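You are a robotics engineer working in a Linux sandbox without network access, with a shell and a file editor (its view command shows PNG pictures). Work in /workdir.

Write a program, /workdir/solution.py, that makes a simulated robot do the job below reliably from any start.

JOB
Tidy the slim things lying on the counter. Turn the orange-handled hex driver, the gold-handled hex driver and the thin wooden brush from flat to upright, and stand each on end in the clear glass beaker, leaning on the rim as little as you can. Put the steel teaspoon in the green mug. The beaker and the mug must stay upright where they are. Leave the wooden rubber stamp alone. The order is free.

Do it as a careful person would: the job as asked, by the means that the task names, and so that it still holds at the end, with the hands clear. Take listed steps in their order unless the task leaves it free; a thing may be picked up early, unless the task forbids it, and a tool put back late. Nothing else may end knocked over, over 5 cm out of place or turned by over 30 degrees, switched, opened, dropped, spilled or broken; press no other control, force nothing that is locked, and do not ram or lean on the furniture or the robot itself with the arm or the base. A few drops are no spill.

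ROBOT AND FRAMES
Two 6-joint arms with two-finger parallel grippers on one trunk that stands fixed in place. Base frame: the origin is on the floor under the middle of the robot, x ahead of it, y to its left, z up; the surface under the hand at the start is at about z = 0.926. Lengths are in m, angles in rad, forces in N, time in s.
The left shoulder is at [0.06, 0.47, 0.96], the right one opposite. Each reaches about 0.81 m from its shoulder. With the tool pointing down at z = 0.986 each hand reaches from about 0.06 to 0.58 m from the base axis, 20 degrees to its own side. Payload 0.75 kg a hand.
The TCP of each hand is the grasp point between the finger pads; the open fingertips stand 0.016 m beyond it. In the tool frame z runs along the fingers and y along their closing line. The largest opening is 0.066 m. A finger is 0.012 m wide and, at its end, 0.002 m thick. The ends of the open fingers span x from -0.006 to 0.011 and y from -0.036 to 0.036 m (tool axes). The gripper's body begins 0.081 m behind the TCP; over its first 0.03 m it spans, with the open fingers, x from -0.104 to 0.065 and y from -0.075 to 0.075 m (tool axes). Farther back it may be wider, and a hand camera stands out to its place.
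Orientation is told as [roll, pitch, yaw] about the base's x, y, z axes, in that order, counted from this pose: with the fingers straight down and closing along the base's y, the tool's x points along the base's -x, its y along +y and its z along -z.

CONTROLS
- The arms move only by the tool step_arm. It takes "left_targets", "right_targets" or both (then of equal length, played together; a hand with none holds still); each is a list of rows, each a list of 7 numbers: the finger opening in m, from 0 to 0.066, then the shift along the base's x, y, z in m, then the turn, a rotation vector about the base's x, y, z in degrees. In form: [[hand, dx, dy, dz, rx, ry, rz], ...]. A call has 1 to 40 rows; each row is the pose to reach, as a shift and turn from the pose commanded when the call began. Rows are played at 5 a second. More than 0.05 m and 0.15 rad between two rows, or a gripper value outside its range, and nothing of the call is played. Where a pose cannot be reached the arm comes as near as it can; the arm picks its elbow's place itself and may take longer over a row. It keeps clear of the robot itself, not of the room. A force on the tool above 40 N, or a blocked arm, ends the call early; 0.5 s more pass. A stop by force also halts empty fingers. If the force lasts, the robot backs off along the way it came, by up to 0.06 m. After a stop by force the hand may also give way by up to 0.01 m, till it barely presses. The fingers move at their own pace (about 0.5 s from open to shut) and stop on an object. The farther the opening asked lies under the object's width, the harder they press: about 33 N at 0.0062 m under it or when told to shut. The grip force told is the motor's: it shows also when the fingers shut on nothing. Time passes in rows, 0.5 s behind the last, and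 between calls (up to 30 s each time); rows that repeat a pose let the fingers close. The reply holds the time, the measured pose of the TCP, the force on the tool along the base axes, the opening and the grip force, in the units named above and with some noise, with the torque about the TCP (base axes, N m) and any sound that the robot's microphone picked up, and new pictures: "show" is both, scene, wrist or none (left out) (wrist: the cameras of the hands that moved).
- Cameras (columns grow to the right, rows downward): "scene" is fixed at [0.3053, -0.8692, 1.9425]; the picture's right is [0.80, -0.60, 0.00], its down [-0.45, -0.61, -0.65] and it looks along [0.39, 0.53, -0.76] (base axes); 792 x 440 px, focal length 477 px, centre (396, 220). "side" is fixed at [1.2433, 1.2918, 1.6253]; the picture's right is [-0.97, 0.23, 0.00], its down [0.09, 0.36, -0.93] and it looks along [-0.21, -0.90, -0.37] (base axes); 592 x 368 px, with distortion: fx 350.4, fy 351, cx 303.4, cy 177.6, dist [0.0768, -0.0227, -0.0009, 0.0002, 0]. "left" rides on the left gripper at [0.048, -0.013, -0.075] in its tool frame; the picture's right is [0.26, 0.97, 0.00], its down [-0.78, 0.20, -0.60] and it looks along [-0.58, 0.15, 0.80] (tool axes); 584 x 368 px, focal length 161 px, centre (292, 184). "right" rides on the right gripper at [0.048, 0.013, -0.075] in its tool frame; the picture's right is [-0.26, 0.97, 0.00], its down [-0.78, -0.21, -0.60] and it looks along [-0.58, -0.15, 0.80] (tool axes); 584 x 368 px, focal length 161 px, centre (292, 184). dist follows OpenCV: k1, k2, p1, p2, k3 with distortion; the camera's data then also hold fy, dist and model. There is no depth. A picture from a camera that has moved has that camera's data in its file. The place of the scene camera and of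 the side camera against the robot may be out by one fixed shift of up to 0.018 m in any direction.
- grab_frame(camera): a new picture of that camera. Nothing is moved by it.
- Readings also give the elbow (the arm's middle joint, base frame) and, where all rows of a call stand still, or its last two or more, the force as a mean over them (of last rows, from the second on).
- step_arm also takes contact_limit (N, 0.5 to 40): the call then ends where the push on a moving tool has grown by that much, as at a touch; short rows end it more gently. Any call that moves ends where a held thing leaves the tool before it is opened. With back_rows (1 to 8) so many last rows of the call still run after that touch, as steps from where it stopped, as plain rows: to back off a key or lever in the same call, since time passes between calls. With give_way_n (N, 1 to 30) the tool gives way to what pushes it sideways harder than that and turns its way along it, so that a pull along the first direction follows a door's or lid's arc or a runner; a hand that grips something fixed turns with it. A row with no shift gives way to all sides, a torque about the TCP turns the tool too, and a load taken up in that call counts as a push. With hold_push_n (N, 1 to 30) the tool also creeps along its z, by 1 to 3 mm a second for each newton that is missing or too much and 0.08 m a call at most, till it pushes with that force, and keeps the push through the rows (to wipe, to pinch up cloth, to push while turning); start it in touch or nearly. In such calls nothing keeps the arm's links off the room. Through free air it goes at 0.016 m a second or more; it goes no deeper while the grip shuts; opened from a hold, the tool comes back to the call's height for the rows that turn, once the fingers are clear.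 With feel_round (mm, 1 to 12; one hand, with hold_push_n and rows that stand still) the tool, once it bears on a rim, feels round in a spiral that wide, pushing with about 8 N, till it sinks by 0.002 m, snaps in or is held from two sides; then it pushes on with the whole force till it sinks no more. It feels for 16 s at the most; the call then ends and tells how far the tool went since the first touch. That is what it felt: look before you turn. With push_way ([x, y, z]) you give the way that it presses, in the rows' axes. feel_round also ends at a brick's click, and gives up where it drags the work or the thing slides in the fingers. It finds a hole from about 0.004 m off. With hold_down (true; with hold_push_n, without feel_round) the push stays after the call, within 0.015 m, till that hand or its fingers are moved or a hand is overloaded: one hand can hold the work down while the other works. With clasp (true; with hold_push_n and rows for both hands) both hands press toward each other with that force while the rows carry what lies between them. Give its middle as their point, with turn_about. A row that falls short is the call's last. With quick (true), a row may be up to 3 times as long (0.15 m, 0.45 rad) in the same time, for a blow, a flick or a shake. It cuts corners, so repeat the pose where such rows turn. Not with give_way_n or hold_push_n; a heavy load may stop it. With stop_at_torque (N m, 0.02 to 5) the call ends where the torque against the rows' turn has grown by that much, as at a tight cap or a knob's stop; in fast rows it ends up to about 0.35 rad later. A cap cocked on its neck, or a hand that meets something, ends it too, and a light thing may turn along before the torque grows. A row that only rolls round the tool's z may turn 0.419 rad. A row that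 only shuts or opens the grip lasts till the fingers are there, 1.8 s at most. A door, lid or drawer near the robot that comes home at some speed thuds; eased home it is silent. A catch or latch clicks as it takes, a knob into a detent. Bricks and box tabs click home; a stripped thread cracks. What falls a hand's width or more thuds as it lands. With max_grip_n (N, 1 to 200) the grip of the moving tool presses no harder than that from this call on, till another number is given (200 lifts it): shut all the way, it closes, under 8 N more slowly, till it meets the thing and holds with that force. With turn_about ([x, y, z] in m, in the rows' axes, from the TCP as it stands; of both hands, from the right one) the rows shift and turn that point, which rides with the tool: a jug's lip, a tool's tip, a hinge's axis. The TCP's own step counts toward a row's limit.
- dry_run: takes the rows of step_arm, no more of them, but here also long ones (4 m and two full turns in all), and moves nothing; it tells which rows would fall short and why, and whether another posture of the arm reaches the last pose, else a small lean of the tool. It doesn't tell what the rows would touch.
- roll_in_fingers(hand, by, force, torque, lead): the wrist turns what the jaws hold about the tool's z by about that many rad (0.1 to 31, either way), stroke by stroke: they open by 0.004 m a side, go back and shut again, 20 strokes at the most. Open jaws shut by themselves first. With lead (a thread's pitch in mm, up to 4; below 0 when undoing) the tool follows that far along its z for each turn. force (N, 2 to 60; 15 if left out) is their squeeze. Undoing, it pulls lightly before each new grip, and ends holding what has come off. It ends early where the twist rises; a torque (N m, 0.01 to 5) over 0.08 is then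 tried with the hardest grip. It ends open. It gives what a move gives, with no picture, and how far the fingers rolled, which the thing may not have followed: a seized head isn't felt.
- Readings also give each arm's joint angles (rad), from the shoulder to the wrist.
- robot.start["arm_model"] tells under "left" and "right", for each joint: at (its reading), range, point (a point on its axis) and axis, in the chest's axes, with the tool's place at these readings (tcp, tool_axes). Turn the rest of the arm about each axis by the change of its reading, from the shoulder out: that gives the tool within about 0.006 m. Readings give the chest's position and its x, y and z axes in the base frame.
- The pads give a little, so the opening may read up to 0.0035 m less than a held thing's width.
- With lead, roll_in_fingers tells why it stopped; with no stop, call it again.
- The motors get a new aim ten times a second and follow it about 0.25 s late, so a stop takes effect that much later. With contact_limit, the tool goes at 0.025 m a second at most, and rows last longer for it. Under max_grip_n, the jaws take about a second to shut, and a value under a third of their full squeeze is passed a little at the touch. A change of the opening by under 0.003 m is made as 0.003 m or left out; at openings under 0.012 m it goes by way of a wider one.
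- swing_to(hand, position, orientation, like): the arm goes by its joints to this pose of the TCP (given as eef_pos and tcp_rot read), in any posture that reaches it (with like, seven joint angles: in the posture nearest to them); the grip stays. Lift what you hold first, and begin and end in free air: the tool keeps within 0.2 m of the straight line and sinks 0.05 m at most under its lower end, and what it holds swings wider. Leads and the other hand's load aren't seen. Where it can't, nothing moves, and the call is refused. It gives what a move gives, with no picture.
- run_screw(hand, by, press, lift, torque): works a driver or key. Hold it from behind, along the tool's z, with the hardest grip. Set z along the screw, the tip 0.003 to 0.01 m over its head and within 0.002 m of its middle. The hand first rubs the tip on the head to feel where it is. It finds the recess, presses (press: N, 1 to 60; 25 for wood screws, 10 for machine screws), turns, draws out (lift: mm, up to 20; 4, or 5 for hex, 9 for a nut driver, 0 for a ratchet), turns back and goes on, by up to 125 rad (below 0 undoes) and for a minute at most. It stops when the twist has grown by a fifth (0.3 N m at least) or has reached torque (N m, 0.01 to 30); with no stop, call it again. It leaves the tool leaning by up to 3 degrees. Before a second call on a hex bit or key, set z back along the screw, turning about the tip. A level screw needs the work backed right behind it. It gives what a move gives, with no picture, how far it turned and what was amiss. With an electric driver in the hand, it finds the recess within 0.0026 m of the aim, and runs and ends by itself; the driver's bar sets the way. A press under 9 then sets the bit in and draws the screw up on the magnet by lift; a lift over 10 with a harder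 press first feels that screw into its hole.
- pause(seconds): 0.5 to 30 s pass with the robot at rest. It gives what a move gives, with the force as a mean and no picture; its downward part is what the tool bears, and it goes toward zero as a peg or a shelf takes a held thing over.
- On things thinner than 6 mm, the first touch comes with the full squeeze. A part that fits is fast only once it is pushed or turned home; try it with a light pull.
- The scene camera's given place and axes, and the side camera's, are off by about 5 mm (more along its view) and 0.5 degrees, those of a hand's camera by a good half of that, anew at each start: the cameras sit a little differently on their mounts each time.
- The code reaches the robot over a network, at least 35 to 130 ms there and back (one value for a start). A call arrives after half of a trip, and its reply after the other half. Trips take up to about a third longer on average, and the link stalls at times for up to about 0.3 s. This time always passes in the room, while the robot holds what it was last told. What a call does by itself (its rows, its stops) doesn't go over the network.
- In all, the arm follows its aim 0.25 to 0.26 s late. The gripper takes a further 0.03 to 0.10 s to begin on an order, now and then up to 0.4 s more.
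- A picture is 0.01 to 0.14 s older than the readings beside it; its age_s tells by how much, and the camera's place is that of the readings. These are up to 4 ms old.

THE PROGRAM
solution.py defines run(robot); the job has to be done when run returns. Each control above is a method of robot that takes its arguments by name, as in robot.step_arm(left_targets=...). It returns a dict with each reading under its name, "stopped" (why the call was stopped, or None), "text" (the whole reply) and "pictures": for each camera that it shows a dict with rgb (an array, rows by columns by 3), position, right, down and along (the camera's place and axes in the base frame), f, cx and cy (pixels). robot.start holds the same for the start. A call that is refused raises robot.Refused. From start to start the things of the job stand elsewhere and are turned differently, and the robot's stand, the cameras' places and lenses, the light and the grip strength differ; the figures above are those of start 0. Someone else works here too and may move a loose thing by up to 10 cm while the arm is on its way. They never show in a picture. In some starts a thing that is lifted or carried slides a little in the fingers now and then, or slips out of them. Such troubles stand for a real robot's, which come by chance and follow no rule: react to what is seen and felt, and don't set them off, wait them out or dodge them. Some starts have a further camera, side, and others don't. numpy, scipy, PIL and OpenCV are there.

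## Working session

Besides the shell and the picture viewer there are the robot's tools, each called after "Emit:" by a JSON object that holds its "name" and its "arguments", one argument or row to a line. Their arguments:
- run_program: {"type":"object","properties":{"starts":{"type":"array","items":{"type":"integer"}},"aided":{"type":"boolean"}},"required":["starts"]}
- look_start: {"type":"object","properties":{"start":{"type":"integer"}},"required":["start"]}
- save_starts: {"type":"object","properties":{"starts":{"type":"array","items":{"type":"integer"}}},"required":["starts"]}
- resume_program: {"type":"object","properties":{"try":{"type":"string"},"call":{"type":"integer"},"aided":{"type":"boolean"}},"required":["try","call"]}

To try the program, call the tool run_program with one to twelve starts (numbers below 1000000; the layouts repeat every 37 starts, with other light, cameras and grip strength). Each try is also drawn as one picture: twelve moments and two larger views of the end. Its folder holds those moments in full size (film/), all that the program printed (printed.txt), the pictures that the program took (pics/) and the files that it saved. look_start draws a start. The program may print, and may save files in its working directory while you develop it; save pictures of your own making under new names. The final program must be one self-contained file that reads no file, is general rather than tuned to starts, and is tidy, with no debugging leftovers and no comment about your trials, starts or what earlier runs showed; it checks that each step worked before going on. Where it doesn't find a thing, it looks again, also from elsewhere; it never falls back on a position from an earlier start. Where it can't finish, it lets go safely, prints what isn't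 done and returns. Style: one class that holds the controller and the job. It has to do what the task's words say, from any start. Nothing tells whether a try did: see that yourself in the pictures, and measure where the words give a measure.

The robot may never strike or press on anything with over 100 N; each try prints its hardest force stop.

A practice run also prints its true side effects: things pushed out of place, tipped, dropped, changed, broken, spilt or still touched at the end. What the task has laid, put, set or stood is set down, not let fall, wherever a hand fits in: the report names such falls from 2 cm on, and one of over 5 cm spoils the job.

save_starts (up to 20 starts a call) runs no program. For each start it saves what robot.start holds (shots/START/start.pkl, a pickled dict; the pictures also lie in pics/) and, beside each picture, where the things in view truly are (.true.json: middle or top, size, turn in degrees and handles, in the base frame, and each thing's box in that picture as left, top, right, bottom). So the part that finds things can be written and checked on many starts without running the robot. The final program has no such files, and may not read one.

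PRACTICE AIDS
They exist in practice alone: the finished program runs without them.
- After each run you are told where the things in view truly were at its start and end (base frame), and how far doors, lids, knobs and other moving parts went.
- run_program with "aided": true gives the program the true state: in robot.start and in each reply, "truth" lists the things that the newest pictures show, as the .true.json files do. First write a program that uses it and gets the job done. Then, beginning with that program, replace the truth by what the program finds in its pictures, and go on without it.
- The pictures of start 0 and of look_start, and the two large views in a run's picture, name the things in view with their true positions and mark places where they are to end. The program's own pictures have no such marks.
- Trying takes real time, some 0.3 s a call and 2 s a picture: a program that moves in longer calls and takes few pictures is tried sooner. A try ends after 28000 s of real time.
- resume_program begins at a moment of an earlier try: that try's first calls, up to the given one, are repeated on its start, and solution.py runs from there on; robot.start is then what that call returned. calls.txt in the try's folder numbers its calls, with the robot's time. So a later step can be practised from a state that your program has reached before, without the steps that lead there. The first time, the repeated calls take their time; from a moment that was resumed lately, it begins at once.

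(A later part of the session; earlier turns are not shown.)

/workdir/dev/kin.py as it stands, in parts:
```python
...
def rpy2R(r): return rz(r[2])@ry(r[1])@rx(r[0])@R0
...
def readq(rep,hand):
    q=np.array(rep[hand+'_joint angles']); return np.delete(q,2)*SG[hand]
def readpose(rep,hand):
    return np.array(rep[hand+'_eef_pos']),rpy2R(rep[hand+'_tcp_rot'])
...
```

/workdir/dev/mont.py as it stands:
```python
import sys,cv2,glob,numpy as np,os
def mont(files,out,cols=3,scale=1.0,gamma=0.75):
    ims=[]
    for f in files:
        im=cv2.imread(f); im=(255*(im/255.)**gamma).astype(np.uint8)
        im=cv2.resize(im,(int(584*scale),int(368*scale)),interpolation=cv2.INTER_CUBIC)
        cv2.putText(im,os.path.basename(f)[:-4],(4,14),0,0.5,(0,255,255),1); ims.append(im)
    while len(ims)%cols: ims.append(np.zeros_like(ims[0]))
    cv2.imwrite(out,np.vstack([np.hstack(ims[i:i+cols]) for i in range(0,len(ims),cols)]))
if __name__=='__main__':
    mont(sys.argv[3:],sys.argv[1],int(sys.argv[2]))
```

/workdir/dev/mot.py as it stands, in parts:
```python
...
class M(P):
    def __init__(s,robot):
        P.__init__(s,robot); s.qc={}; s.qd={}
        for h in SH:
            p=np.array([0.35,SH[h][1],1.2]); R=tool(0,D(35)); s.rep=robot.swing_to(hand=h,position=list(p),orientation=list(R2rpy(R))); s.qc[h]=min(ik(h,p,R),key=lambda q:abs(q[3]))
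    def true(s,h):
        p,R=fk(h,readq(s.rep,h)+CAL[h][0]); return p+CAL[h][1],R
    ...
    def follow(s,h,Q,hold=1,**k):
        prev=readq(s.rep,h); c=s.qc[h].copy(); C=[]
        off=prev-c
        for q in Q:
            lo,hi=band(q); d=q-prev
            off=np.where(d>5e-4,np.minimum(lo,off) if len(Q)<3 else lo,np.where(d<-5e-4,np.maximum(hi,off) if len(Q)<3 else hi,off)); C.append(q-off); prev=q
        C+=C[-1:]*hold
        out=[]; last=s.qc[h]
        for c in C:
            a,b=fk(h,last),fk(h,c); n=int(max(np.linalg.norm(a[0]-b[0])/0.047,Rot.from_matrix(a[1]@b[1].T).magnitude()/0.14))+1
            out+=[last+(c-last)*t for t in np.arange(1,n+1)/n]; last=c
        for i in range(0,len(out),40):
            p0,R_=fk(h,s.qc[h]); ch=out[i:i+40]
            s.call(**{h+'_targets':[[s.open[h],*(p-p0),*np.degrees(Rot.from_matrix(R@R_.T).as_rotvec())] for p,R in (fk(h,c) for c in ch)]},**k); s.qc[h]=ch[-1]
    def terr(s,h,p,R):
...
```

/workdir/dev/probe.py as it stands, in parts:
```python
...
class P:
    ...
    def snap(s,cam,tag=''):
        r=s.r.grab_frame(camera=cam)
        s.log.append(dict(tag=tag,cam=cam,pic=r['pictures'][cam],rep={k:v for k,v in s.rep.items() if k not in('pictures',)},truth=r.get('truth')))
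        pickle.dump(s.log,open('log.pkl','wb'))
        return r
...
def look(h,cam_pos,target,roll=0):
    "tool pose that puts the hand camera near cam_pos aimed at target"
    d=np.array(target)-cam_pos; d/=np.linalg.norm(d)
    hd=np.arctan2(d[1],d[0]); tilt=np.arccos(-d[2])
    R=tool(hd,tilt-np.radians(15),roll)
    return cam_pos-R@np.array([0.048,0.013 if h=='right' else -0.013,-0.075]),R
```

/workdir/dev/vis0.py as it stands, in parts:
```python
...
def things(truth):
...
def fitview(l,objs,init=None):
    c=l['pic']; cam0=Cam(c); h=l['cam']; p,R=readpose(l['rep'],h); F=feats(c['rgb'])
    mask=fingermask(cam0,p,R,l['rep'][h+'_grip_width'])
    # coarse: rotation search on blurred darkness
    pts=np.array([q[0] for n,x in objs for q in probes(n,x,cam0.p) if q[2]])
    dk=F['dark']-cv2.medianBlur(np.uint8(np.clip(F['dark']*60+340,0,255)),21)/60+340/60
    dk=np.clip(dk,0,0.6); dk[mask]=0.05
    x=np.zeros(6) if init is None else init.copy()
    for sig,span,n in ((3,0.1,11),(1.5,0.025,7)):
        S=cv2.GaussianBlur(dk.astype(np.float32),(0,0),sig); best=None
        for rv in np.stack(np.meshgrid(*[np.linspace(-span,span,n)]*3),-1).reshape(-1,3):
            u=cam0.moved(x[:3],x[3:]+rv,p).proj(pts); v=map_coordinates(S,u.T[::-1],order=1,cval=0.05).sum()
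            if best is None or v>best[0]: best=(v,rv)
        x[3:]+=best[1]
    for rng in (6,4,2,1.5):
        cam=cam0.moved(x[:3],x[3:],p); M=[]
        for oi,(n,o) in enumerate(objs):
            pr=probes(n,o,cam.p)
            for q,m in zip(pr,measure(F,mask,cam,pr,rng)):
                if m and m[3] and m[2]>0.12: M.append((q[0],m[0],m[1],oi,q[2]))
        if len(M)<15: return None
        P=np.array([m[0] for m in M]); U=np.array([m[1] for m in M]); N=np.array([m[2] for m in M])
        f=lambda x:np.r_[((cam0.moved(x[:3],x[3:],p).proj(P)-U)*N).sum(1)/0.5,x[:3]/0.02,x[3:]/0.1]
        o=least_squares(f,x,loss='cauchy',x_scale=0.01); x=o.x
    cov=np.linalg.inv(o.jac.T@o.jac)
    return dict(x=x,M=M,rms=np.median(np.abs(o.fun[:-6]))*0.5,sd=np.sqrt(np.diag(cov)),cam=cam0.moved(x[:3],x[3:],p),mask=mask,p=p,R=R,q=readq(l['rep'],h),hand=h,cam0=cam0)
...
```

```bash
mkdir -p /workdir/src && cd /workdir/src && cat > a_geometry.py <<'E'
"""Stand two hex drivers and a brush upright in a beaker and put a teaspoon in a mug.

The arms first look the counter over and calibrate their own joint errors on what they see.
Each slim thing is then pinched near its upper end, turned upright, measured in the fingers
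with the other hand's camera and set down on its flat end, so that it stands by itself.
"""
from types import SimpleNamespace as Record

import cv2
import numpy as np
from scipy.spatial.transform import Rotation

X, Y, Z = np.eye(3)
COUNTER = 0.926
OTHER = {'left': 'right', 'right': 'left'}

# The arm: lengths, the crank in the upper arm, and the part of each joint's range that is used.
SHOULDER = {'left': np.array([0.06, 0.47, 0.96]), 'right': np.array([0.06, -0.47, 0.96])}
JOINT_SIGN = {'left': np.array([-1, 1, 1, -1, 1, -1]), 'right': np.ones(6)}
UPPER_ARM, FOREARM, WRIST_TO_TCP, CRANK = 0.30585, 0.300, 0.19974, 0.19595
JOINT_LOW = np.array([-1.7, -0.85, 0.40, -2.90, 0.22, -2.90])
JOINT_HIGH = np.array([1.7, 1.20, 2.55, 2.90, 2.12, 2.90])
REST = np.array([0.0, -0.5, 1.6, 0.0, 1.5, 0.0])
TOOL_DOWN = np.diag([-1.0, 1.0, -1.0])

# The hand in the tool frame. A finger's y counts from its pad; spheres are x, y, z, radius.
FINGERTIP = np.array([0.0015, 0.0, 0.021])
FINGER_HULL = np.array([
    [[7, 0, 22], [7, 3, 22], [-4, 0, 22], [-4, 3, 22]],
    [[21, 0, -36], [20, 23, -32], [-16, 0, -34], [-16, 23, -34]],
    [[26, 3, -50], [26, 27, -50], [-21, 5, -56], [-21, 27, -56]],
    [[20, 8, -70], [20, 29, -70], [-21, 8, -70], [-21, 29, -70]]]) / 1000
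FINGER_SPHERES = np.array([
    [1.5, 0.5, 17, 5], [1.5, 1.5, 8, 7], [2, 3, -3, 10],
    [2, 5, -17, 14.5], [2.5, 8, -35, 19], [2.5, 13, -58, 24]]) / 1000
PALM_SPHERES = np.array([
    [0, 56, -100, 27], [0, -56, -100, 27], [0, 22, -104, 32], [0, -22, -104, 32],
    [-50, 0, -105, 28], [-84, 0, -110, 34], [50, 0, -88, 26],
    [0, 0, -145, 42], [0, 0, -195, 42]]) / 1000
TIP_SPHERES = 6
SHUT, AJAR, WIDE = 0.0, 0.013, 0.066


class Setback(Exception):
    """A step did not go as planned; the job goes on from a fresh look."""


def unit(vector):
    return vector / np.maximum(np.linalg.norm(vector, axis=-1, keepdims=True), 1e-12)


def dot(a, b):
    return np.sum(a * b, axis=-1)


def apply(matrix, vector):
    return (matrix @ np.asarray(vector)[..., None])[..., 0]


def transposed(matrix):
    return np.swapaxes(matrix, -1, -2)


def ramp(value, low, high):
    """0 at low, 1 at high, linear between them."""
    return np.clip((value - low) / (high - low), 0, 1)


def turn(axis, angle):
    """Rotation matrices about unit axes; both arguments broadcast."""
    angle = np.asarray(angle, float)[..., None, None]
    skew = np.cross(np.eye(3), np.asarray(axis, float)[..., None, :])
    return np.eye(3) + np.sin(angle) * skew + (1 - np.cos(angle)) * (skew @ skew)


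def twist(vector):
    """Rotation matrices of rotation vectors."""
    return turn(unit(vector), np.linalg.norm(vector, axis=-1))


def rotation_vector(matrix):
    return Rotation.from_matrix(matrix).as_rotvec()


def level(angle):
    """Horizontal unit vectors with these headings."""
    return np.stack([np.cos(angle), np.sin(angle), np.zeros_like(angle)], axis=-1)


def heading(vector):
    return np.arctan2(vector[..., 1], vector[..., 0])


def combinations(*options):
    """One flat array for each list of options, together holding every combination."""
    return [grid.ravel() for grid in np.meshgrid(*options, indexing='ij')]


def forward(hand, joints):
    """TCP, tool axes, elbow and wrist for joint angles of any batch shape."""
    q = np.moveaxis(joints, -1, 0)
    base = turn(Z, q[0])
    elbow = SHOULDER[hand] + UPPER_ARM * (base @ turn(Y, q[1] + CRANK))[..., 2]
    forearm = base @ turn(Y, q[1] + q[2])
    wrist = elbow + FOREARM * forearm[..., 2]
    axes = forearm @ turn(Z, q[3]) @ turn(Y, q[4]) @ turn(Z, q[5])
    return wrist + WRIST_TO_TCP * axes[..., 2], axes, elbow, wrist


def inverse(hand, tcp, axes):
    """Joint angles with the elbow up and the wrist bent forward; out of reach, it is straight."""
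    wrist = tcp - WRIST_TO_TCP * axes[..., 2] - SHOULDER[hand]
    cosine = (dot(wrist, wrist) - UPPER_ARM ** 2 - FOREARM ** 2) / (2 * UPPER_ARM * FOREARM)
    bend = np.arccos(np.clip(cosine, -1, 1))
    swing = heading(wrist)
    lean = (np.arctan2(np.hypot(wrist[..., 0], wrist[..., 1]), wrist[..., 2])
            - np.arctan2(FOREARM * np.sin(bend), UPPER_ARM + FOREARM * np.cos(bend)))
    rest = transposed(turn(Z, swing) @ turn(Y, lean + bend)) @ axes
    return np.stack([swing, lean - CRANK, bend + CRANK, heading(rest[..., 2]),
                     np.arccos(np.clip(rest[..., 2, 2], -1, 1)),
                     np.arctan2(rest[..., 2, 1], -rest[..., 2, 0])], axis=-1)


def joint_room(joints):
    """The least angle left to a limit; rolled over, the hand's body limits the wrist's bend."""
    room = np.minimum(joints - JOINT_LOW, JOINT_HIGH - joints).min(axis=-1)
    bend_limit = JOINT_HIGH[4] - 0.17 * ramp(np.abs(joints[..., 5]), 1.0, 2.0)
    return np.minimum(room, bend_limit - joints[..., 4])


def friction_lag(joints):
    """How far each joint rests from its command after moving up, and after moving down."""
    load = np.sin(joints[1] + CRANK)
    return (np.array([-2, -1.5 + 9.5 * load, -1, -2, -2, -3]) / 1000,
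            np.array([2, 31 + 26 * load, 14, 3, 7, 3]) / 1000)


def resample(corners, step):
    """Joint angles along a polyline, about step apart, and their distance along it."""
    along = np.r_[0, np.cumsum(np.abs(np.diff(corners, axis=0)).max(axis=1) + 1e-9)]
    stations = np.linspace(0, along[-1], int(along[-1] / step) + 2)
    return np.stack([np.interp(stations, along, column) for column in corners.T], 1), stations


def project(camera, points):
    """Pixels and depths of points; a batch of cameras broadcasts against them."""
    local = apply(transposed(camera.axes), points - camera.eye)
    depth = local[..., 2]
    return camera.centre + camera.focal * local[..., :2] / np.maximum(depth, 1e-3)[..., None], depth


def back_project(camera, pixels, height):
    """Where the rays through these pixels come down to a height; NaN where they do not."""
    rays = np.c_[(pixels - camera.centre) / camera.focal, np.ones(len(pixels))] @ camera.axes.T
    drop = np.where(rays[:, 2] < -0.05, rays[:, 2], np.nan)
    return camera.eye + rays * ((height - camera.eye[2]) / drop)[:, None]


def look_up(image, pixels, depth, outside):
    """The image's values at the nearest pixels."""
    column, row = np.moveaxis(np.rint(np.clip(pixels, -9, 9999)).astype(int), -1, 0)
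    inside = ((column >= 0) & (column < image.shape[1]) & (row >= 0) & (row < image.shape[0])
              & (depth > 0.02))
    return np.where(inside, image[row * inside, column * inside], outside)
E
cat > c_motion.py <<'E'
class Tidier:
    """Controls both arms and does the job."""

    def __init__(self, robot):
        self.robot = robot
        self.reply = robot.start
        self.random = np.random.default_rng(0)
        self.arms = {hand: self.new_arm(hand) for hand in OTHER}
        self.things = {name: Record(name=name, shape=shape, state='lost', pose=None)
                       for name, shape in SHAPES.items()}
        self.views = []

    # Readings and calibration

    def new_arm(self, hand):
        picture = self.robot.start['pictures'][hand]
        tcp, axes = forward(hand, self.joints(hand))[:2]
        camera = self.given_camera(picture)
        mount = Record(eye=axes.T @ (camera.eye - tcp), axes=axes.T @ camera.axes,
                       focal=camera.focal, centre=camera.centre)
        return Record(mount=mount, size=picture['rgb'].shape[:2], error=np.zeros(15),
                      command=None, opening=WIDE, load=None)

    @staticmethod
    def given_camera(picture):
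        axes = np.array([picture['right'], picture['down'], picture['along']]).T
        return Record(eye=np.array(picture['position']),
                      axes=Rotation.from_matrix(axes).as_matrix(), focal=picture['f'],
                      centre=np.array([picture['cx'], picture['cy']]) - 0.5)

    def joints(self, hand):
        return np.delete(self.reply[hand + '_joint angles'], 2) * JOINT_SIGN[hand]

    def width(self, hand):
        return self.reply[hand + '_grip_width']

    def frames(self, hand, joints, error=None):
        """True TCP, tool axes, elbow and wrist at these readings.

        An arm's error is six joint offsets, a shift of its base and its camera's shift and turn.
        """
        error = self.arms[hand].error if error is None else error
        tcp, axes, elbow, wrist = forward(hand, joints + error[..., :6])
        shift = error[..., 6:9]
        return tcp + shift, axes, elbow + shift, wrist + shift

    def tool(self, hand):
        return self.frames(hand, self.joints(hand))[:2]

    def solve(self, hand, tcp, axes):
        """The readings at which the tool is truly at this pose."""
        error = self.arms[hand].error
        return inverse(hand, tcp - error[6:9], axes) - error[:6]

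    def camera(self, hand, joints, mount=None, error=None):
        mount = mount or self.arms[hand].mount
        error = self.arms[hand].error if error is None else error
        tcp, axes = self.frames(hand, joints, error)[:2]
        return Record(eye=tcp + apply(axes, mount.eye + error[..., 9:12]),
                      axes=axes @ twist(error[..., 12:15]) @ mount.axes,
                      focal=mount.focal, centre=mount.centre)

    # Room for the arms

    def spheres(self, hand, joints, opening):
        """Centres and radii of spheres that cover the arm, fingertips first."""
        fingers = np.repeat(FINGER_SPHERES + [0, opening / 2, 0, 0], 2, axis=0)
        fingers[::2, 1] *= -1
        local = np.r_[fingers, PALM_SPHERES]
        tcp, axes, elbow, wrist = (np.expand_dims(part, joints.ndim - 1)
                                   for part in self.frames(hand, joints))
        share = np.linspace(0, 0.83, 6)[:, None]
        centres = np.concatenate([tcp + apply(axes, local[:, :3]), elbow + share * (wrist - elbow),
                                  elbow + share[1:4] * (SHOULDER[hand] - elbow)], axis=-2)
        return centres, np.r_[local[:, 3], np.full(9, 0.04)]

    def posts(self, ignore=()):
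        """What stands or lies on the counter as upright cylinders: x, y, radius, top."""
        posts = [np.array([[0.0, 0.0, 0.16, 2.0]])]
        for thing in self.things.values():
            if thing.name in ignore or thing.state == 'held':
                continue
            if thing.state != 'lost':
                centres = placed(thing.pose, thing.shape.bulk[:, :3])
                radii, rise = thing.shape.bulk[:, 3:].T
                posts.append(np.c_[centres[:, :2], radii, centres[:, 2] + rise])
            elif not thing.shape.slim and not self.surveyed:
                posts.append(np.array([[0.5, 0.0, 2.0, COUNTER + 0.13]]))
        return np.concatenate(posts)

    def gaps(self, centres, radii, ignore=()):
        """Each sphere's distance from the things on the counter."""
        posts = self.posts(ignore).astype(np.float32)
        centres = centres.astype(np.float32)[..., None, :]
        beside = np.hypot(centres[..., 0] - posts[:, 0], centres[..., 1] - posts[:, 1]) - posts[:, 2]
        above = centres[..., 2] - posts[:, 3]
        distance = np.where((beside > 0) & (above > 0), np.hypot(beside, above),
                            np.maximum(beside, above))
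        return distance.min(axis=-1) - radii

    def clearance(self, hand, joints, opening, ignore=(), tips_down=False, alone=False):
        """The arm's distance from the counter, the things on it and, with spare, the other arm."""
        centres, radii = self.spheres(hand, joints, opening)
        heights = (centres[..., 2] - radii - COUNTER)[..., TIP_SPHERES if tips_down else 0:]
        gap = np.minimum(self.gaps(centres, radii, ignore).min(axis=-1), heights.min(axis=-1))
        if alone:
            return gap
        others, other_radii = self.body(OTHER[hand])
        apart = np.linalg.norm(centres[..., None, :] - others, axis=-1) - other_radii
        return np.minimum(gap, (apart.min(axis=-1) - radii).min(axis=-1) - 0.02)

    def load_spheres(self, hand, joints):
        tcp, axes = (np.expand_dims(part, joints.ndim - 1) for part in self.frames(hand, joints)[:2])
        load = self.arms[hand].load
        bulk = load.thing.shape.bulk
        return tcp + apply(axes, placed(load.pose, bulk[:, :3])), bulk[:, 3]

    def body(self, hand):
        """Spheres that cover an arm as it stands, with what it holds."""
        parts = [self.spheres(hand, self.joints(hand), self.width(hand))]
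        if self.arms[hand].load:
            parts.append(self.load_spheres(hand, self.joints(hand)))
        return [np.concatenate(part) for part in zip(*parts)]

    def free_room(self, hand, joints):
        """The clearance of the arm and of its load, which is to stay over the counter."""
        gap = self.clearance(hand, joints, self.width(hand))
        if self.arms[hand].load:
            centres, radii = self.load_spheres(hand, joints)
            others, other_radii = self.body(OTHER[hand])
            apart = np.linalg.norm(centres[..., None, :] - others, axis=-1) - other_radii
            gaps = np.minimum(self.gaps(centres, radii), apart.min(axis=-1) - radii)
            gaps = np.minimum(gaps, centres[..., 2] - radii - COUNTER)
            gap = np.minimum(np.minimum(gap, gaps.min(axis=-1)), centres[..., 0].mean(-1) - 0.33)
        return gap

    def route(self, hand, goal):
        """The shortest of many joint paths to the goal that keeps clear of everything."""
        start = self.joints(hand)
        ends = self.free_room(hand, np.array([start, goal])) - 0.002
        count = 400
        shares = np.sort(self.random.uniform(-0.1, 1.1, (count, 2, 1)), axis=1).clip(0, 1)
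        detours = self.random.normal([0, -0.15, -0.1, 0, 0, 0], [0.2, 0.2, 0.2, 0.3, 0.3, 0.3],
                                     (count, 2, 6)) * np.linspace(0, 2, count)[:, None, None]
        vias = np.clip(start + shares * (goal - start) + detours, np.minimum(JOINT_LOW, start),
                       np.maximum(JOINT_HIGH, start))
        paths = [np.array([start, *pair, goal]) for pair in vias]
        paths.sort(key=lambda path: np.linalg.norm(np.diff(path, axis=0) * [3, 3, 2, 1, 1, 0.5],
                                                   axis=1).sum())
        for margin in (0.03, 0.012):
            for path in paths:
                joints, along = resample(path, 0.035)
                needed = np.minimum(margin, np.minimum(ends[0] + 0.03 * along,
                                                       ends[1] + 0.03 * along[::-1]))
                if (joint_room(joints).min() > min(joint_room(start), 0) - 0.03
                        and (self.free_room(hand, joints[::4]) > needed[::4]).all()
                        and (self.free_room(hand, joints) > needed).all()):
                    return path
        raise Setback(f'no free way for the {hand} arm')

    # Moving

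    def synchronise(self, hand):
        """Give the arm a known command that leaves it where it stands."""
        joints = self.joints(hand)
        command = joints - np.mean(friction_lag(joints), axis=0)
        tcp, axes = forward(hand, command)[:2]
        angles = Rotation.from_matrix(axes @ TOOL_DOWN).as_euler('xyz')
        self.reply = self.robot.swing_to(hand=hand, position=tcp.tolist(),
                                         orientation=angles.tolist())
        self.arms[hand].command = command

    def send(self, hand, commands):
        """Play joint commands as rows of step_arm."""
        arm = self.arms[hand]
        for first in range(0, len(commands), 40):
            chunk = np.array(commands[first:first + 40])
            tcp, axes = forward(hand, np.r_[[arm.command], chunk])[:2]
            rows = np.c_[np.full(len(chunk), arm.opening), tcp[1:] - tcp[0],
                         np.degrees(rotation_vector(axes[1:] @ axes[0].T))]
            self.reply = self.robot.step_arm(**{hand + '_targets': rows.tolist()})
            arm.command = chunk[-1]
            if self.reply['stopped']:
                arm.command = None
                raise Setback(f"the {hand} arm stopped: {self.reply['stopped']}")

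    def follow(self, hand, path):
        """Pass through these joint angles, one a row, leading each joint by its friction."""
        arm = self.arms[hand]
        if arm.command is None:
            self.synchronise(hand)
        previous, commands = self.joints(hand), [arm.command]
        lag = previous - arm.command
        for joints in path:
            rising, falling = friction_lag(joints)
            if len(path) == 1:
                rising, falling = np.minimum(rising, lag), np.maximum(falling, lag)
            step = joints - previous
            lag = np.where(step > 5e-4, rising, np.where(step < -5e-4, falling, lag))
            previous = np.where(np.abs(step) > 5e-4, joints, previous)
            tcp, axes = forward(hand, np.array([commands[-1], joints - lag]))[:2]
            rows = int(max(np.linalg.norm(tcp[1] - tcp[0]) / 0.046,
                           np.linalg.norm(rotation_vector(axes[1] @ axes[0].T)) / 0.138)) + 1
            commands.extend(np.linspace(commands[-1], joints - lag, rows + 1)[1:])
        self.send(hand, commands[1:] + commands[-1:])

    def travel(self, hand, goal):
        """Go to these joint angles through free air, starting and ending gently."""
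        joints = resample(self.route(hand, goal), 0.01)[0]
        tcp, axes = forward(hand, joints)[:2]
        turns = np.linalg.norm(rotation_vector(axes[1:] @ transposed(axes[:-1])), axis=1)
        rows = np.maximum(np.linalg.norm(np.diff(tcp, axis=0), axis=1) / 0.035, turns / 0.125)
        rows = np.maximum(rows, np.abs(np.diff(joints, axis=0)).max(axis=1) / 0.15)
        along = np.r_[0, np.cumsum(rows)] * (1.5 if self.arms[hand].load else 1)
        count = int(along[-1]) + 3
        speed = np.minimum(np.minimum(np.arange(count) + 1, count - np.arange(count)), 3)
        stations = np.cumsum(speed) / speed.sum() * along[-1]
        self.follow(hand, np.stack([np.interp(stations, along, column) for column in joints.T], 1))

    def glide(self, hand, tcp, axes=None, step=0.008, settle=False):
        """Move the tool along a straight line; to settle is to correct what is left of the way."""
        start, start_axes = self.tool(hand)
        swing = np.zeros(3) if axes is None else rotation_vector(axes @ start_axes.T)
        rows = int(max(np.linalg.norm(tcp - start) / step, np.linalg.norm(swing) / 0.05)) + 2
        share = np.linspace(0, 1, rows + 1)[1:, None]
        path = self.solve(hand, start + share * (tcp - start), twist(share * swing) @ start_axes)
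        if joint_room(path).min() < -0.06 or np.abs(np.diff(path, axis=0)).max() > 0.4:
            raise Setback(f'the {hand} arm cannot follow the line')
        self.follow(hand, path)
        if settle:
            self.follow(hand, path[-1:])

    def grip(self, hand, opening):
        arm = self.arms[hand]
        if arm.command is None:
            self.synchronise(hand)
        arm.opening = opening
        self.send(hand, [arm.command] * 2)

    def rest(self, hand):
        if np.abs(self.joints(hand) - REST).max() > 0.1:
            self.travel(hand, REST)

    # Choosing where to look from

    def finger_mask(self, hand, opening, grow):
        """The pixels of a hand's camera that its own fingers cover."""
        arm = self.arms[hand]
        mask = np.zeros(arm.size, np.uint8)
        for side in (1, -1):
            pixels = project(arm.mount, (FINGER_HULL + [0, opening / 2, 0]) * [1, side, 1])[0]
            for section in range(len(pixels) - 1):
                corners = pixels[section:section + 2].reshape(-1, 2).astype(np.int32)
                cv2.fillConvexPoly(mask, cv2.convexHull(corners), 1)
        mask[-25:] = 1
        return cv2.dilate(mask, np.ones((2 * grow + 1,) * 2, np.uint8)) > 0

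    def blockers(self, hand, ignore=()):
        """Spheres that cover what may hide things from a hand's camera."""
        parts = [self.body(OTHER[hand])]
        for thing in self.things.values():
            if thing.state in ('standing', 'done') and thing.name not in ('beaker', *ignore):
                parts.append((placed(thing.pose, thing.shape.cover[:, :3]), thing.shape.cover[:, 3]))
        return [np.concatenate(part) for part in zip(*parts)]

    def viewpoint(self, hand, targets, merit, ignore=(), border=15):
        """Joint angles with the best merit(joints, rays, seen) for looking at the targets."""
        hidden = self.finger_mask(hand, self.width(hand), border + 5)
        hidden[:border] = hidden[:, :border] = hidden[:, -border:] = True
        centres, radii = self.blockers(hand, ignore)
        bearing = heading(targets.mean(axis=0) - SHOULDER[hand])
        joints = self.random.uniform([bearing - 0.8, -0.7, 0.5, -2.0, 0.35, -2.7],
                                     [bearing + 0.8, 1.1, 2.3, 2.0, 1.9, 2.7], (8000, 6))
        for spread in (0.25, 0.12, 0.05):
            joints = joints[joint_room(joints) > 0.1]
            camera = self.camera(hand, joints[:, None])
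            rays = targets - camera.eye
            seen = ~look_up(hidden, *project(camera, targets), True)
            value = np.where(camera.eye[:, 0, 2] > COUNTER + 0.1, merit(joints, rays, seen), -9)
            best = np.argsort(-value)[:300]
            joints, rays, seen = joints[best], rays[best], seen[best]
            towards = centres - camera.eye[best]
            nearest = unit(rays) @ transposed(towards)
            missed = dot(towards, towards)[:, None] - nearest ** 2 > radii ** 2
            seen &= (missed | (nearest < 0)).all(axis=-1)
            value = merit(joints, rays, seen) - 100 * ramp(self.free_room(hand, joints), 0.04, 0)
            joints = joints[np.argsort(-value)[:20]]
            best = joints[0]
            joints = np.r_[joints, np.repeat(joints, 60, 0) + self.random.normal(0, spread, (1200, 6))]
        if self.free_room(hand, best) < 0.025:
            raise Setback(f'no room for the {hand} hand to look')
        return best
E
```

```text
(no output)
```

```bash
cd /workdir/src && cat > b_tmp.py <<'E'
def frame(origin, axes):
    """Homogeneous poses from origins and axes."""
    pose = np.zeros(np.broadcast_shapes(origin.shape[:-1], axes.shape[:-2]) + (4, 4))
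    pose[..., :3, :3], pose[..., :3, 3], pose[..., 3, 3] = axes, origin, 1
    return pose


def placed(pose, points):
    """A thing's own points in the frame that its pose is given in."""
    return points @ transposed(pose[..., :3, :3]) + pose[..., None, :3, 3]

def rod(*parts):
    rows = np.array([[s, 0, 0, r, r] for a, b, r in parts for s in np.linspace(a + r, b - r, int((b - a) / 0.011))])
    return Record(slim=True, bulk=rows, cover=rows[:, :4])
SHAPES = {'orange driver': rod((0, .082, .0095), (.082, .165, .003)), 'gold driver': rod((0, .082, .0095), (.082, .165, .003)),
          'brush': rod((0, .159, .007)), 'spoon': rod((0, .045, .015), (.045, .14, .006)),
          'beaker': Record(slim=False, bulk=np.array([[0, 0, 0, .038, .095]]), cover=np.zeros((0, 4))),
          'mug': Record(slim=False, bulk=np.array([[0, 0, 0, .04, .095], [.048, 0, 0, .01, .088], [.066, 0, 0, .012, .085]]), cover=np.array([[0, 0, .025, .048], [0, 0, .07, .048]])),
          'stamp': Record(slim=False, bulk=np.array([[0, 0, 0, .036, .03], [0, 0, 0, .017, .08]]), cover=np.array([[0, 0, .012, .034], [0, 0, .055, .025]]))}
E
cat a_geometry.py b_tmp.py c_motion.py > ../dev/core0.py
cd /workdir; cat > solution.py <<'E'
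import sys,pickle; sys.path.insert(0,'/workdir/dev')
from core0 import *
def run(robot):
    s=Tidier(robot); s.surveyed=False; log=[]; truth={}
    def snap(h,tag):
        r=robot.grab_frame(camera=h)
        for t in r.get('truth',[]): truth[(t['name'],tuple(t['centre']))]=t
        log.append(dict(hand=h,tag=tag,pic=r['pictures'][h],reply={k:v for k,v in s.reply.items() if k!='pictures'},truth=r.get('truth')))
    for t in robot.start['truth']: truth[(t['name'],tuple(t['centre']))]=t
    for h in OTHER: s.grip(h,AJAR); s.rest(h)
    gx,gy=combinations(np.linspace(0.35,0.78,6),np.linspace(-0.75,0.55,14)); grid=np.c_[gx,gy,np.full(len(gx),COUNTER)]
    w=np.ones(len(grid)); past={h:[] for h in OTHER}
    def quality(rays,seen,near):
        d=np.linalg.norm(rays,axis=-1); return seen*np.minimum(1,near/d)**2*ramp(-rays[...,2]/d,0.3,0.7)
    def novelty(h,q):
        return np.min([np.linalg.norm((q-p)*[2,1.5,1.5,1,1.5,0.6],axis=-1) for p in past[h]]+[np.full(len(q),2.0)],axis=0)
    for h in OTHER:
        for i in range(3):
            q=s.viewpoint(h,grid,lambda q,rays,seen:(quality(rays,seen,0.4)*w).sum(-1)/w.sum()*(1+0.2*novelty(h,q)),border=25)
            s.travel(h,q); snap(h,'blind'); past[h].append(q)
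            cam=s.camera(h,q); w*=1-0.6*quality(grid-cam.eye,~look_up(s.finger_mask(h,AJAR,25),*project(cam,grid),True),0.4)
            print(h,q.round(2),(s.joints(h)-q).round(3),cam.eye.round(2),round(w.mean(),2))
        s.rest(h)
    P=[]
    for t in truth.values():
        if t['name'] in('hex driver','lacquer brush','teaspoon','lab beaker'): P.append(t['centre'])
    P=np.array(P); P=np.r_[P+[0.04,0,0],P-[0.04,0,0]]
    for h in OTHER:
        for i in range(4):
            q=s.viewpoint(h,P,lambda q,rays,seen:quality(rays,seen,0.27).mean(-1)*(0.2+novelty(h,q)))
            s.travel(h,q); snap(h,'cal'); past[h].append(q)
            print(h,q.round(2),(s.joints(h)-q).round(3),s.camera(h,q).eye.round(2))
        s.grip(h,WIDE); snap(h,'wide'); s.grip(h,AJAR)
        s.rest(h)
    pickle.dump(dict(log=log,truth=list(truth.values()),start=robot.start),open('log.pkl','wb'))
E
```

```text
(no output)
```

Emit:
{"name": "run_program", "arguments": {
  "starts": [0],
  "aided": true
}}

```text
start 0: the program crashed; ended at 10 s after 6 calls; force stops 0; side effects: none; picture: runs/010_start0/film.png
truly, at the start (base frame, m): hex driver middle [0.569, 0.173, 0.934], turned 116.0 degrees; lab beaker middle [0.531, 0.065, 0.973], turned 107.0 degrees; phone stand middle [1.922, -0.459, 0.936], turned 171.0 degrees; hex driver middle [0.559, 0.346, 0.934], turned 87.0 degrees; lacquer brush middle [0.488, -0.171, 0.931], turned -165.0 degrees; teaspoon middle [0.476, -0.318, 0.933], turned -44.0 degrees; mug middle [0.447, -0.069, 0.973], turned 177.0 degrees
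truly, at the end (base frame, m): hex driver middle [0.569, 0.173, 0.934], turned 116.0 degrees; lab beaker middle [0.531, 0.065, 0.973], turned 107.0 degrees; phone stand middle [1.922, -0.459, 0.936], turned 171.0 degrees; hex driver middle [0.559, 0.346, 0.934], turned 87.0 degrees; lacquer brush middle [0.488, -0.171, 0.931], turned -165.0 degrees; teaspoon middle [0.476, -0.318, 0.933], turned -44.0 degrees; mug middle [0.447, -0.069, 0.973], turned 177.0 degrees
Traceback (most recent call last):
  File "solution.py", line 19, in run
    q=s.viewpoint(h,grid,lambda q,rays,seen:(quality(rays,seen,0.4)*w).sum(-1)/w.sum()*(1+0.2*novelty(h,q)),border=25)
  File "/workdir/dev/core0.py", line 474, in viewpoint
    raise Setback(f'no room for the {hand} hand to look')
core0.Setback: no room for the left hand to look
```

```bash
cd /workdir/src && sed -i 's/np.array(\[\[0.5, 0.0, 2.0, COUNTER + 0.13\]\])/np.array([[20.28, 0.0, 20.0, COUNTER + 0.12]])/' c_motion.py && cat a_geometry.py b_tmp.py c_motion.py > ../dev/core0.py
cat > ../dev/mock.py <<'E'
import sys,pickle,json,glob; sys.path.insert(0,'/workdir/dev')
import numpy as np, kin
from scipy.spatial.transform import Rotation as Rot
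def truth_of(start):
    T={}
    for f in glob.glob(f'/workdir/shots/{start}/pics/*.true.json'):
        for t in json.load(open(f))['things']: T[(t['name'],tuple(t['centre']))]=t
    return list(T.values())
class Mock:
    class Refused(Exception): pass
    def __init__(s,start):
        s.start=pickle.load(open(f'/workdir/shots/{start}/start.pkl','rb')); s.start['truth']=truth_of(start)
        s.rep=dict(s.start); s.cmd={h:kin.readpose(s.rep,h) for h in kin.SH}; s.rows=0; s.calls=0
    def setq(s,h,p,R):
        q0=kin.readq(s.rep,h); so=kin.ik(h,p,R); assert so,('unreachable',h,p)
        c=min(so,key=lambda q:np.abs(q-q0).sum()); sn=np.sin(c[1]+kin.OFF)
        lo,hi=np.array([-2,-1.5+9.5*sn,-1,-2,-2,-3])/1e3,np.array([2,31+26*sn,14,3,7,3])/1e3
        q=np.clip(q0,c+lo,c+hi); s.rep[h+'_joint angles']=list(np.insert(q*kin.SG[h],2,0))
    def swing_to(s,hand,position,orientation,like=None):
        s.cmd[hand]=(np.array(position),kin.rpy2R(orientation)); s.setq(hand,*s.cmd[hand]); return dict(s.rep)
    def step_arm(s,**k):
        s.calls+=1
        for h in kin.SH:
            if h+'_targets' in k:
                p0,R0=s.cmd[h]; rows=k[h+'_targets']; assert 1<=len(rows)<=40
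                for r in rows:
                    p,R=p0+r[1:4],Rot.from_rotvec(np.radians(r[4:])).as_matrix()@R0
                    assert np.linalg.norm(p-s.cmd[h][0])<0.05 and Rot.from_matrix(R@s.cmd[h][1].T).magnitude()<0.15
                    s.cmd[h]=(p,R); s.setq(h,p,R); s.rep[h+'_grip_width']=r[0]; s.rows+=1
        return dict(s.rep)
    def grab_frame(s,camera): return dict(pictures={camera:s.start['pictures'][camera]},truth=[])
    def pause(s,seconds): return dict(s.rep)
if __name__=='__main__':
    import runpy,os,time; os.makedirs('/tmp/mock',exist_ok=True); os.chdir('/tmp/mock')
    for n in sys.argv[1:]:
        m=Mock(int(n)); t=time.time(); runpy.run_path('/workdir/solution.py')['run'](m); print(m.calls,m.rows,time.time()-t)
E
cd /workdir; python3 dev/mock.py 0
```

```text
left [-1.09  0.22  1.02  0.58  1.6   2.44] [ 0. -0.  0.  0. -0. -0.] [0.36 0.11 1.27] 0.85
left [-0.51  0.2   0.94 -0.04  1.88 -0.27] [ 0.    -0.001 -0.    -0.     0.     0.   ] [0.36 0.27 1.24] 0.73
left [-1.07  0.47  0.7   0.51  1.41  2.5 ] [ 0. -0.  0.  0. -0. -0.] [0.4  0.04 1.26] 0.62
right [ 0.31  0.12  1.21 -0.38  1.32 -2.63] [-0. -0. -0.  0.  0. -0.] [ 0.53 -0.4   1.25] 0.51
right [ 0.58 -0.    1.06  0.01  1.83  0.3 ] [ 0.    -0.001  0.    -0.    -0.    -0.   ] [ 0.3  -0.28  1.28] 0.42
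right [ 0.96 -0.33  1.84 -0.8   1.58 -1.94] [ 0.    -0.001 -0.     0.     0.    -0.   ] [ 0.31 -0.32  1.23] 0.36
left [-0.07 -0.11  1.78 -0.97  1.17 -2.4 ] [ 0.  0.  0. -0. -0.  0.] [0.46 0.35 1.19]
left [-0.77 -0.03  1.54  0.04  0.77 -0.71] [ 0. -0.  0. -0. -0.  0.] [0.34 0.15 1.18]
left [-0.57  0.18  1.22 -0.02  1.33  2.78] [-0. -0.  0.  0. -0. -0.] [0.49 0.23 1.19]
left [-0.3   0.43  0.96 -0.69  1.64 -2.5 ] [ 0. -0.  0. -0. -0.  0.] [0.54 0.22 1.18]
right [ 0.95  0.77  0.56 -0.07  0.66  1.11] [ 0. -0.  0. -0. -0.  0.] [0.4  0.09 1.14]
right [ 1.1   0.6   0.53 -0.44  1.67 -2.39] [ 0.    -0.001 -0.     0.     0.     0.   ] [ 0.39 -0.03  1.22]
right [ 0.58 -0.28  1.84  0.11  0.77  0.68] [ 0.    -0.001 -0.    -0.    -0.     0.   ] [ 0.32 -0.24  1.17]
right [-0.07 -0.03  1.76  1.11  1.44 -0.46] [-0. -0.  0.  0.  0. -0.] [ 0.37 -0.38  1.15]
27 525 2.8812854290008545
```

Emit:
{"name": "run_program", "arguments": {
  "starts": [0,8,22],
  "aided": true
}}

```text
start 0: the program ran to its end; ended at 111 s after 44 calls; force stops 0; side effects: none; picture: runs/011_start0/film.png
truly, at the start (base frame, m): hex driver middle [0.569, 0.173, 0.934], turned 116.0 degrees; lab beaker middle [0.531, 0.065, 0.973], turned 107.0 degrees; phone stand middle [1.922, -0.459, 0.936], turned 171.0 degrees; hex driver middle [0.559, 0.346, 0.934], turned 87.0 degrees; lacquer brush middle [0.488, -0.171, 0.931], turned -165.0 degrees; teaspoon middle [0.476, -0.318, 0.933], turned -44.0 degrees; mug middle [0.447, -0.069, 0.973], turned 177.0 degrees
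truly, at the end (base frame, m): hex driver middle [0.569, 0.173, 0.934], turned 116.0 degrees; lab beaker middle [0.531, 0.065, 0.973], turned 107.0 degrees; phone stand middle [1.922, -0.459, 0.936], turned 171.0 degrees; hex driver middle [0.559, 0.346, 0.934], turned 87.0 degrees; lacquer brush middle [0.488, -0.171, 0.931], turned -165.0 degrees; teaspoon middle [0.476, -0.318, 0.933], turned -44.0 degrees; mug middle [0.447, -0.069, 0.973], turned 177.0 degrees
left [-0.82 -0.08  1.54  0.48  1.06  2.6 ] [ 0.002  0.003 -0.    -0.002 -0.003 -0.   ] [0.41 0.2  1.24] 0.85
left [-0.75 -0.24  1.26  0.02  1.6  -0.43] [-0.002 -0.004 -0.004  0.003  0.003 -0.005] [0.24 0.26 1.29] 0.72
left [-1.07  0.52  0.64  0.43  1.39  2.64] [ 0.002  0.006 -0.009 -0.002 -0.001  0.003] [0.4  0.01 1.25] 0.61
right [ 0.31  0.12  1.21 -0.38  1.32 -2.63] [-0.003 -0.001 -0.002  0.005 -0.003 -0.003] [ 0.53 -0.4   1.25] 0.5
right [ 0.99 -0.52  1.93 -0.67  1.46 -2.08] [-0.004 -0.003  0.001  0.009 -0.004 -0.006] [ 0.28 -0.34  1.24] 0.42
right [ 0.66 -0.13  1.06 -0.06  1.83  0.35] [ 0.001  0.001 -0.002 -0.002  0.003 -0.001] [ 0.26 -0.29  1.31] 0.36
left [-0.31  0.03  1.44 -0.65  1.22 -2.78] [ 0.     0.001 -0.001  0.003  0.001  0.003] [0.48 0.27 1.22]
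left [-0.15  0.41  0.94 -0.75  1.49 -0.03] [-0.001  0.003 -0.005  0.003  0.003  0.003] [0.49 0.3  1.19]
left [-0.59  0.11  1.54 -0.36  0.62 -0.27] [-0.001  0.003 -0.004  0.005 -0.001 -0.007] [0.41 0.16 1.13]
left [-0.82  0.61  0.63  0.65  1.77 -0.31] [-0.     0.001 -0.003 -0.009  0.001  0.002] [0.42 0.15 1.15]
right [ 0.95  0.77  0.56 -0.07  0.66  1.11] [ 0.001 -0.01   0.013 -0.002 -0.002  0.004] [0.4  0.09 1.14]
right [ 1.    0.49  0.63 -0.27  1.64 -2.53] [ 0.001 -0.     0.    -0.003  0.002  0.001] [ 0.41 -0.06  1.24]
right [ 0.6  -0.21  1.78  0.1   0.8   0.43] [-0.003  0.001  0.002  0.008 -0.001 -0.009] [ 0.33 -0.23  1.15]
right [0.19 0.62 0.7  0.96 1.64 0.47] [-0.001  0.002 -0.01  -0.008  0.005 -0.001] [ 0.51 -0.26  1.19]

start 8: the program ran to its end; ended at 113 s after 44 calls; force stops 0; side effects: none; picture: runs/011_start8/film.png
truly, at the start (base frame, m): hex driver middle [0.475, 0.149, 0.934], turned -165.0 degrees; lab beaker middle [0.68, 0.102, 0.973], turned 167.0 degrees; phone stand middle [1.953, -0.338, 0.936], turned 170.0 degrees; hex driver middle [0.657, 0.277, 0.934], turned -41.0 degrees; lacquer brush middle [0.512, -0.254, 0.931], turned 115.0 degrees; teaspoon middle [0.643, -0.301, 0.933], turned -172.0 degrees; mug middle [0.712, -0.165, 0.973], turned -20.0 degrees
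truly, at the end (base frame, m): hex driver middle [0.475, 0.149, 0.934], turned -165.0 degrees; lab beaker middle [0.68, 0.102, 0.973], turned 167.0 degrees; phone stand middle [1.953, -0.338, 0.936], turned 170.0 degrees; hex driver middle [0.657, 0.277, 0.934], turned -41.0 degrees; lacquer brush middle [0.512, -0.254, 0.931], turned 115.0 degrees; teaspoon middle [0.643, -0.301, 0.933], turned -172.0 degrees; mug middle [0.712, -0.165, 0.973], turned -20.0 degrees
left [-1.09  0.22  1.02  0.58  1.6   2.44] [ 0.003 -0.001  0.001 -0.009 -0.003  0.002] [0.36 0.11 1.27] 0.85
left [-1.02 -0.24  1.47  0.32  1.46 -0.71] [ 0.002 -0.003  0.004 -0.004 -0.002  0.002] [0.22 0.21 1.24] 0.73
left [-1.06  0.6   0.65  0.68  1.49  2.41] [-0.    -0.005  0.011 -0.004 -0.001 -0.005] [0.43 0.03 1.21] 0.62
right [ 0.31  0.12  1.21 -0.38  1.32 -2.63] [-0.001 -0.005  0.012  0.    -0.01   0.003] [ 0.53 -0.4   1.25] 0.51
right [ 1.08 -0.55  1.83 -0.53  1.65 -2.4 ] [ 0.007 -0.005 -0.005 -0.002  0.007  0.008] [ 0.25 -0.32  1.25] 0.43
right [ 1.11  0.4   0.76 -0.7   1.65 -2.36] [-0.003  0.007 -0.012  0.008 -0.005 -0.001] [ 0.38 -0.08  1.28] 0.37
left [-0.31  0.48  0.86 -0.74  1.7   0.46] [0.002 0.002 0.002 0.004 0.    0.003] [0.46 0.27 1.16]
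left [-0.64  0.53  0.75  0.41  1.31 -2.18] [-0.001 -0.001  0.003 -0.005 -0.01  -0.002] [0.54 0.13 1.19]
left [-0.63  0.15  1.42  0.08  0.58  1.55] [-0.001 -0.001  0.004  0.004 -0.004 -0.002] [0.5  0.22 1.17]
left [-0.36  0.09  1.49 -0.46  0.63 -1.45] [ 0.002 -0.001  0.006 -0.005  0.002  0.005] [0.5  0.23 1.21]
right [0.68 0.75 0.53 0.04 0.88 2.33] [-0.004  0.007 -0.016  0.009  0.004 -0.006] [ 0.56 -0.03  1.19]
right [ 0.49  0.12  1.48 -0.69  0.98  2.6 ] [-0.002  0.002 -0.006  0.005 -0.001 -0.003] [ 0.52 -0.27  1.17]
right [ 0.27  0.47  0.81  0.55  1.91 -0.53] [-0.002  0.002 -0.002 -0.003 -0.001 -0.002] [ 0.46 -0.32  1.17]
right [ 0.36 -0.07  1.69  0.68  0.85 -0.25] [ 0.002  0.    -0.002 -0.007 -0.     0.007] [ 0.39 -0.26  1.15]

start 22: the program ran to its end; ended at 125 s after 45 calls; force stops 0; side effects: none; picture: runs/011_start22/film.png
truly, at the start (base frame, m): hex driver middle [0.499, 0.163, 0.934], turned -134.0 degrees; lab beaker middle [0.647, 0.049, 0.973], turned -57.0 degrees; phone stand middle [1.978, -0.392, 0.936], turned -38.0 degrees; hex driver middle [0.523, 0.305, 0.934], turned 46.0 degrees; lacquer brush middle [0.736, -0.181, 0.931], turned -77.0 degrees; teaspoon middle [0.655, -0.247, 0.933], turned 93.0 degrees; mug middle [0.596, -0.07, 0.973], turned -17.0 degrees
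truly, at the end (base frame, m): hex driver middle [0.499, 0.163, 0.934], turned -134.0 degrees; lab beaker middle [0.647, 0.049, 0.973], turned -57.0 degrees; phone stand middle [1.978, -0.392, 0.936], turned -38.0 degrees; hex driver middle [0.523, 0.305, 0.934], turned 46.0 degrees; lacquer brush middle [0.736, -0.181, 0.931], turned -77.0 degrees; teaspoon middle [0.655, -0.247, 0.933], turned 93.0 degrees; mug middle [0.596, -0.07, 0.973], turned -17.0 degrees
left [-0.66 -0.26  1.73  0.22  1.01  2.78] [-0.005 -0.     0.003  0.009 -0.006 -0.012] [0.39 0.27 1.23] 0.85
left [-1.11  0.39  0.84  0.61  1.47  2.44] [ 0.005 -0.001  0.003 -0.006 -0.     0.002] [0.38 0.05 1.26] 0.72
left [-0.83  0.32  0.57 -0.    2.   -0.67] [-0.002 -0.004 -0.012 -0.001  0.006  0.001] [0.29 0.16 1.29] 0.61
right [ 0.57 -0.3   1.89 -0.73  1.15 -2.19] [-0.002  0.002 -0.001  0.008 -0.003 -0.003] [ 0.4  -0.38  1.21] 0.51
right [ 0.13  0.03  1.   -0.05  2.   -0.17] [ 0.004 -0.004  0.002 -0.003 -0.002  0.003] [ 0.35 -0.43  1.28] 0.43
right [-0.16 -0.22  1.75  0.27  0.95  2.59] [ 0.002  0.002  0.003  0.001 -0.005 -0.002] [ 0.47 -0.5   1.22] 0.36
left [-0.34  0.24  1.23 -0.5   1.1  -0.81] [ 0.003 -0.004  0.003  0.004  0.004 -0.001] [0.47 0.22 1.19]
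left [-0.57  0.16  1.47  0.68  0.53 -2.73] [ 0.003  0.003  0.002 -0.013 -0.006  0.011] [0.52 0.18 1.2 ]
left [-0.47  0.47  0.77 -0.29  1.56  2.26] [ 0.001 -0.006  0.01  -0.001 -0.006  0.007] [0.54 0.24 1.18]
left [-0.07 -0.32  2.09 -1.46  0.81  0.45] [ 0.001  0.002 -0.001  0.006 -0.002 -0.005] [0.35 0.33 1.17]
right [ 0.42  0.55  0.84 -0.16  0.78  1.5 ] [-0.001  0.004 -0.007  0.002  0.002 -0.003] [ 0.61 -0.19  1.17]
right [ 0.94  0.54  0.77 -0.51  1.37 -2.49] [-0.003 -0.011  0.009  0.003 -0.007 -0.001] [ 0.47 -0.06  1.2 ]
right [ 0.64  0.7   0.65 -1.1   1.18  2.72] [ 0.002  0.004 -0.007  0.007 -0.002  0.005] [ 0.62 -0.16  1.19]
right [ 0.26  0.23  1.33  0.46  0.59 -2.23] [ 0.002  0.004 -0.001 -0.01   0.001  0.006] [ 0.59 -0.35  1.18]
```

```bash
cd /workdir; sed -i '/print(h,q/d' solution.py; python3 dev/mont.py dev/a.png 3 $(ls runs/011_start22/pics/*.png | grep -v 000_ | head -15)
```

```text
(no output)
```

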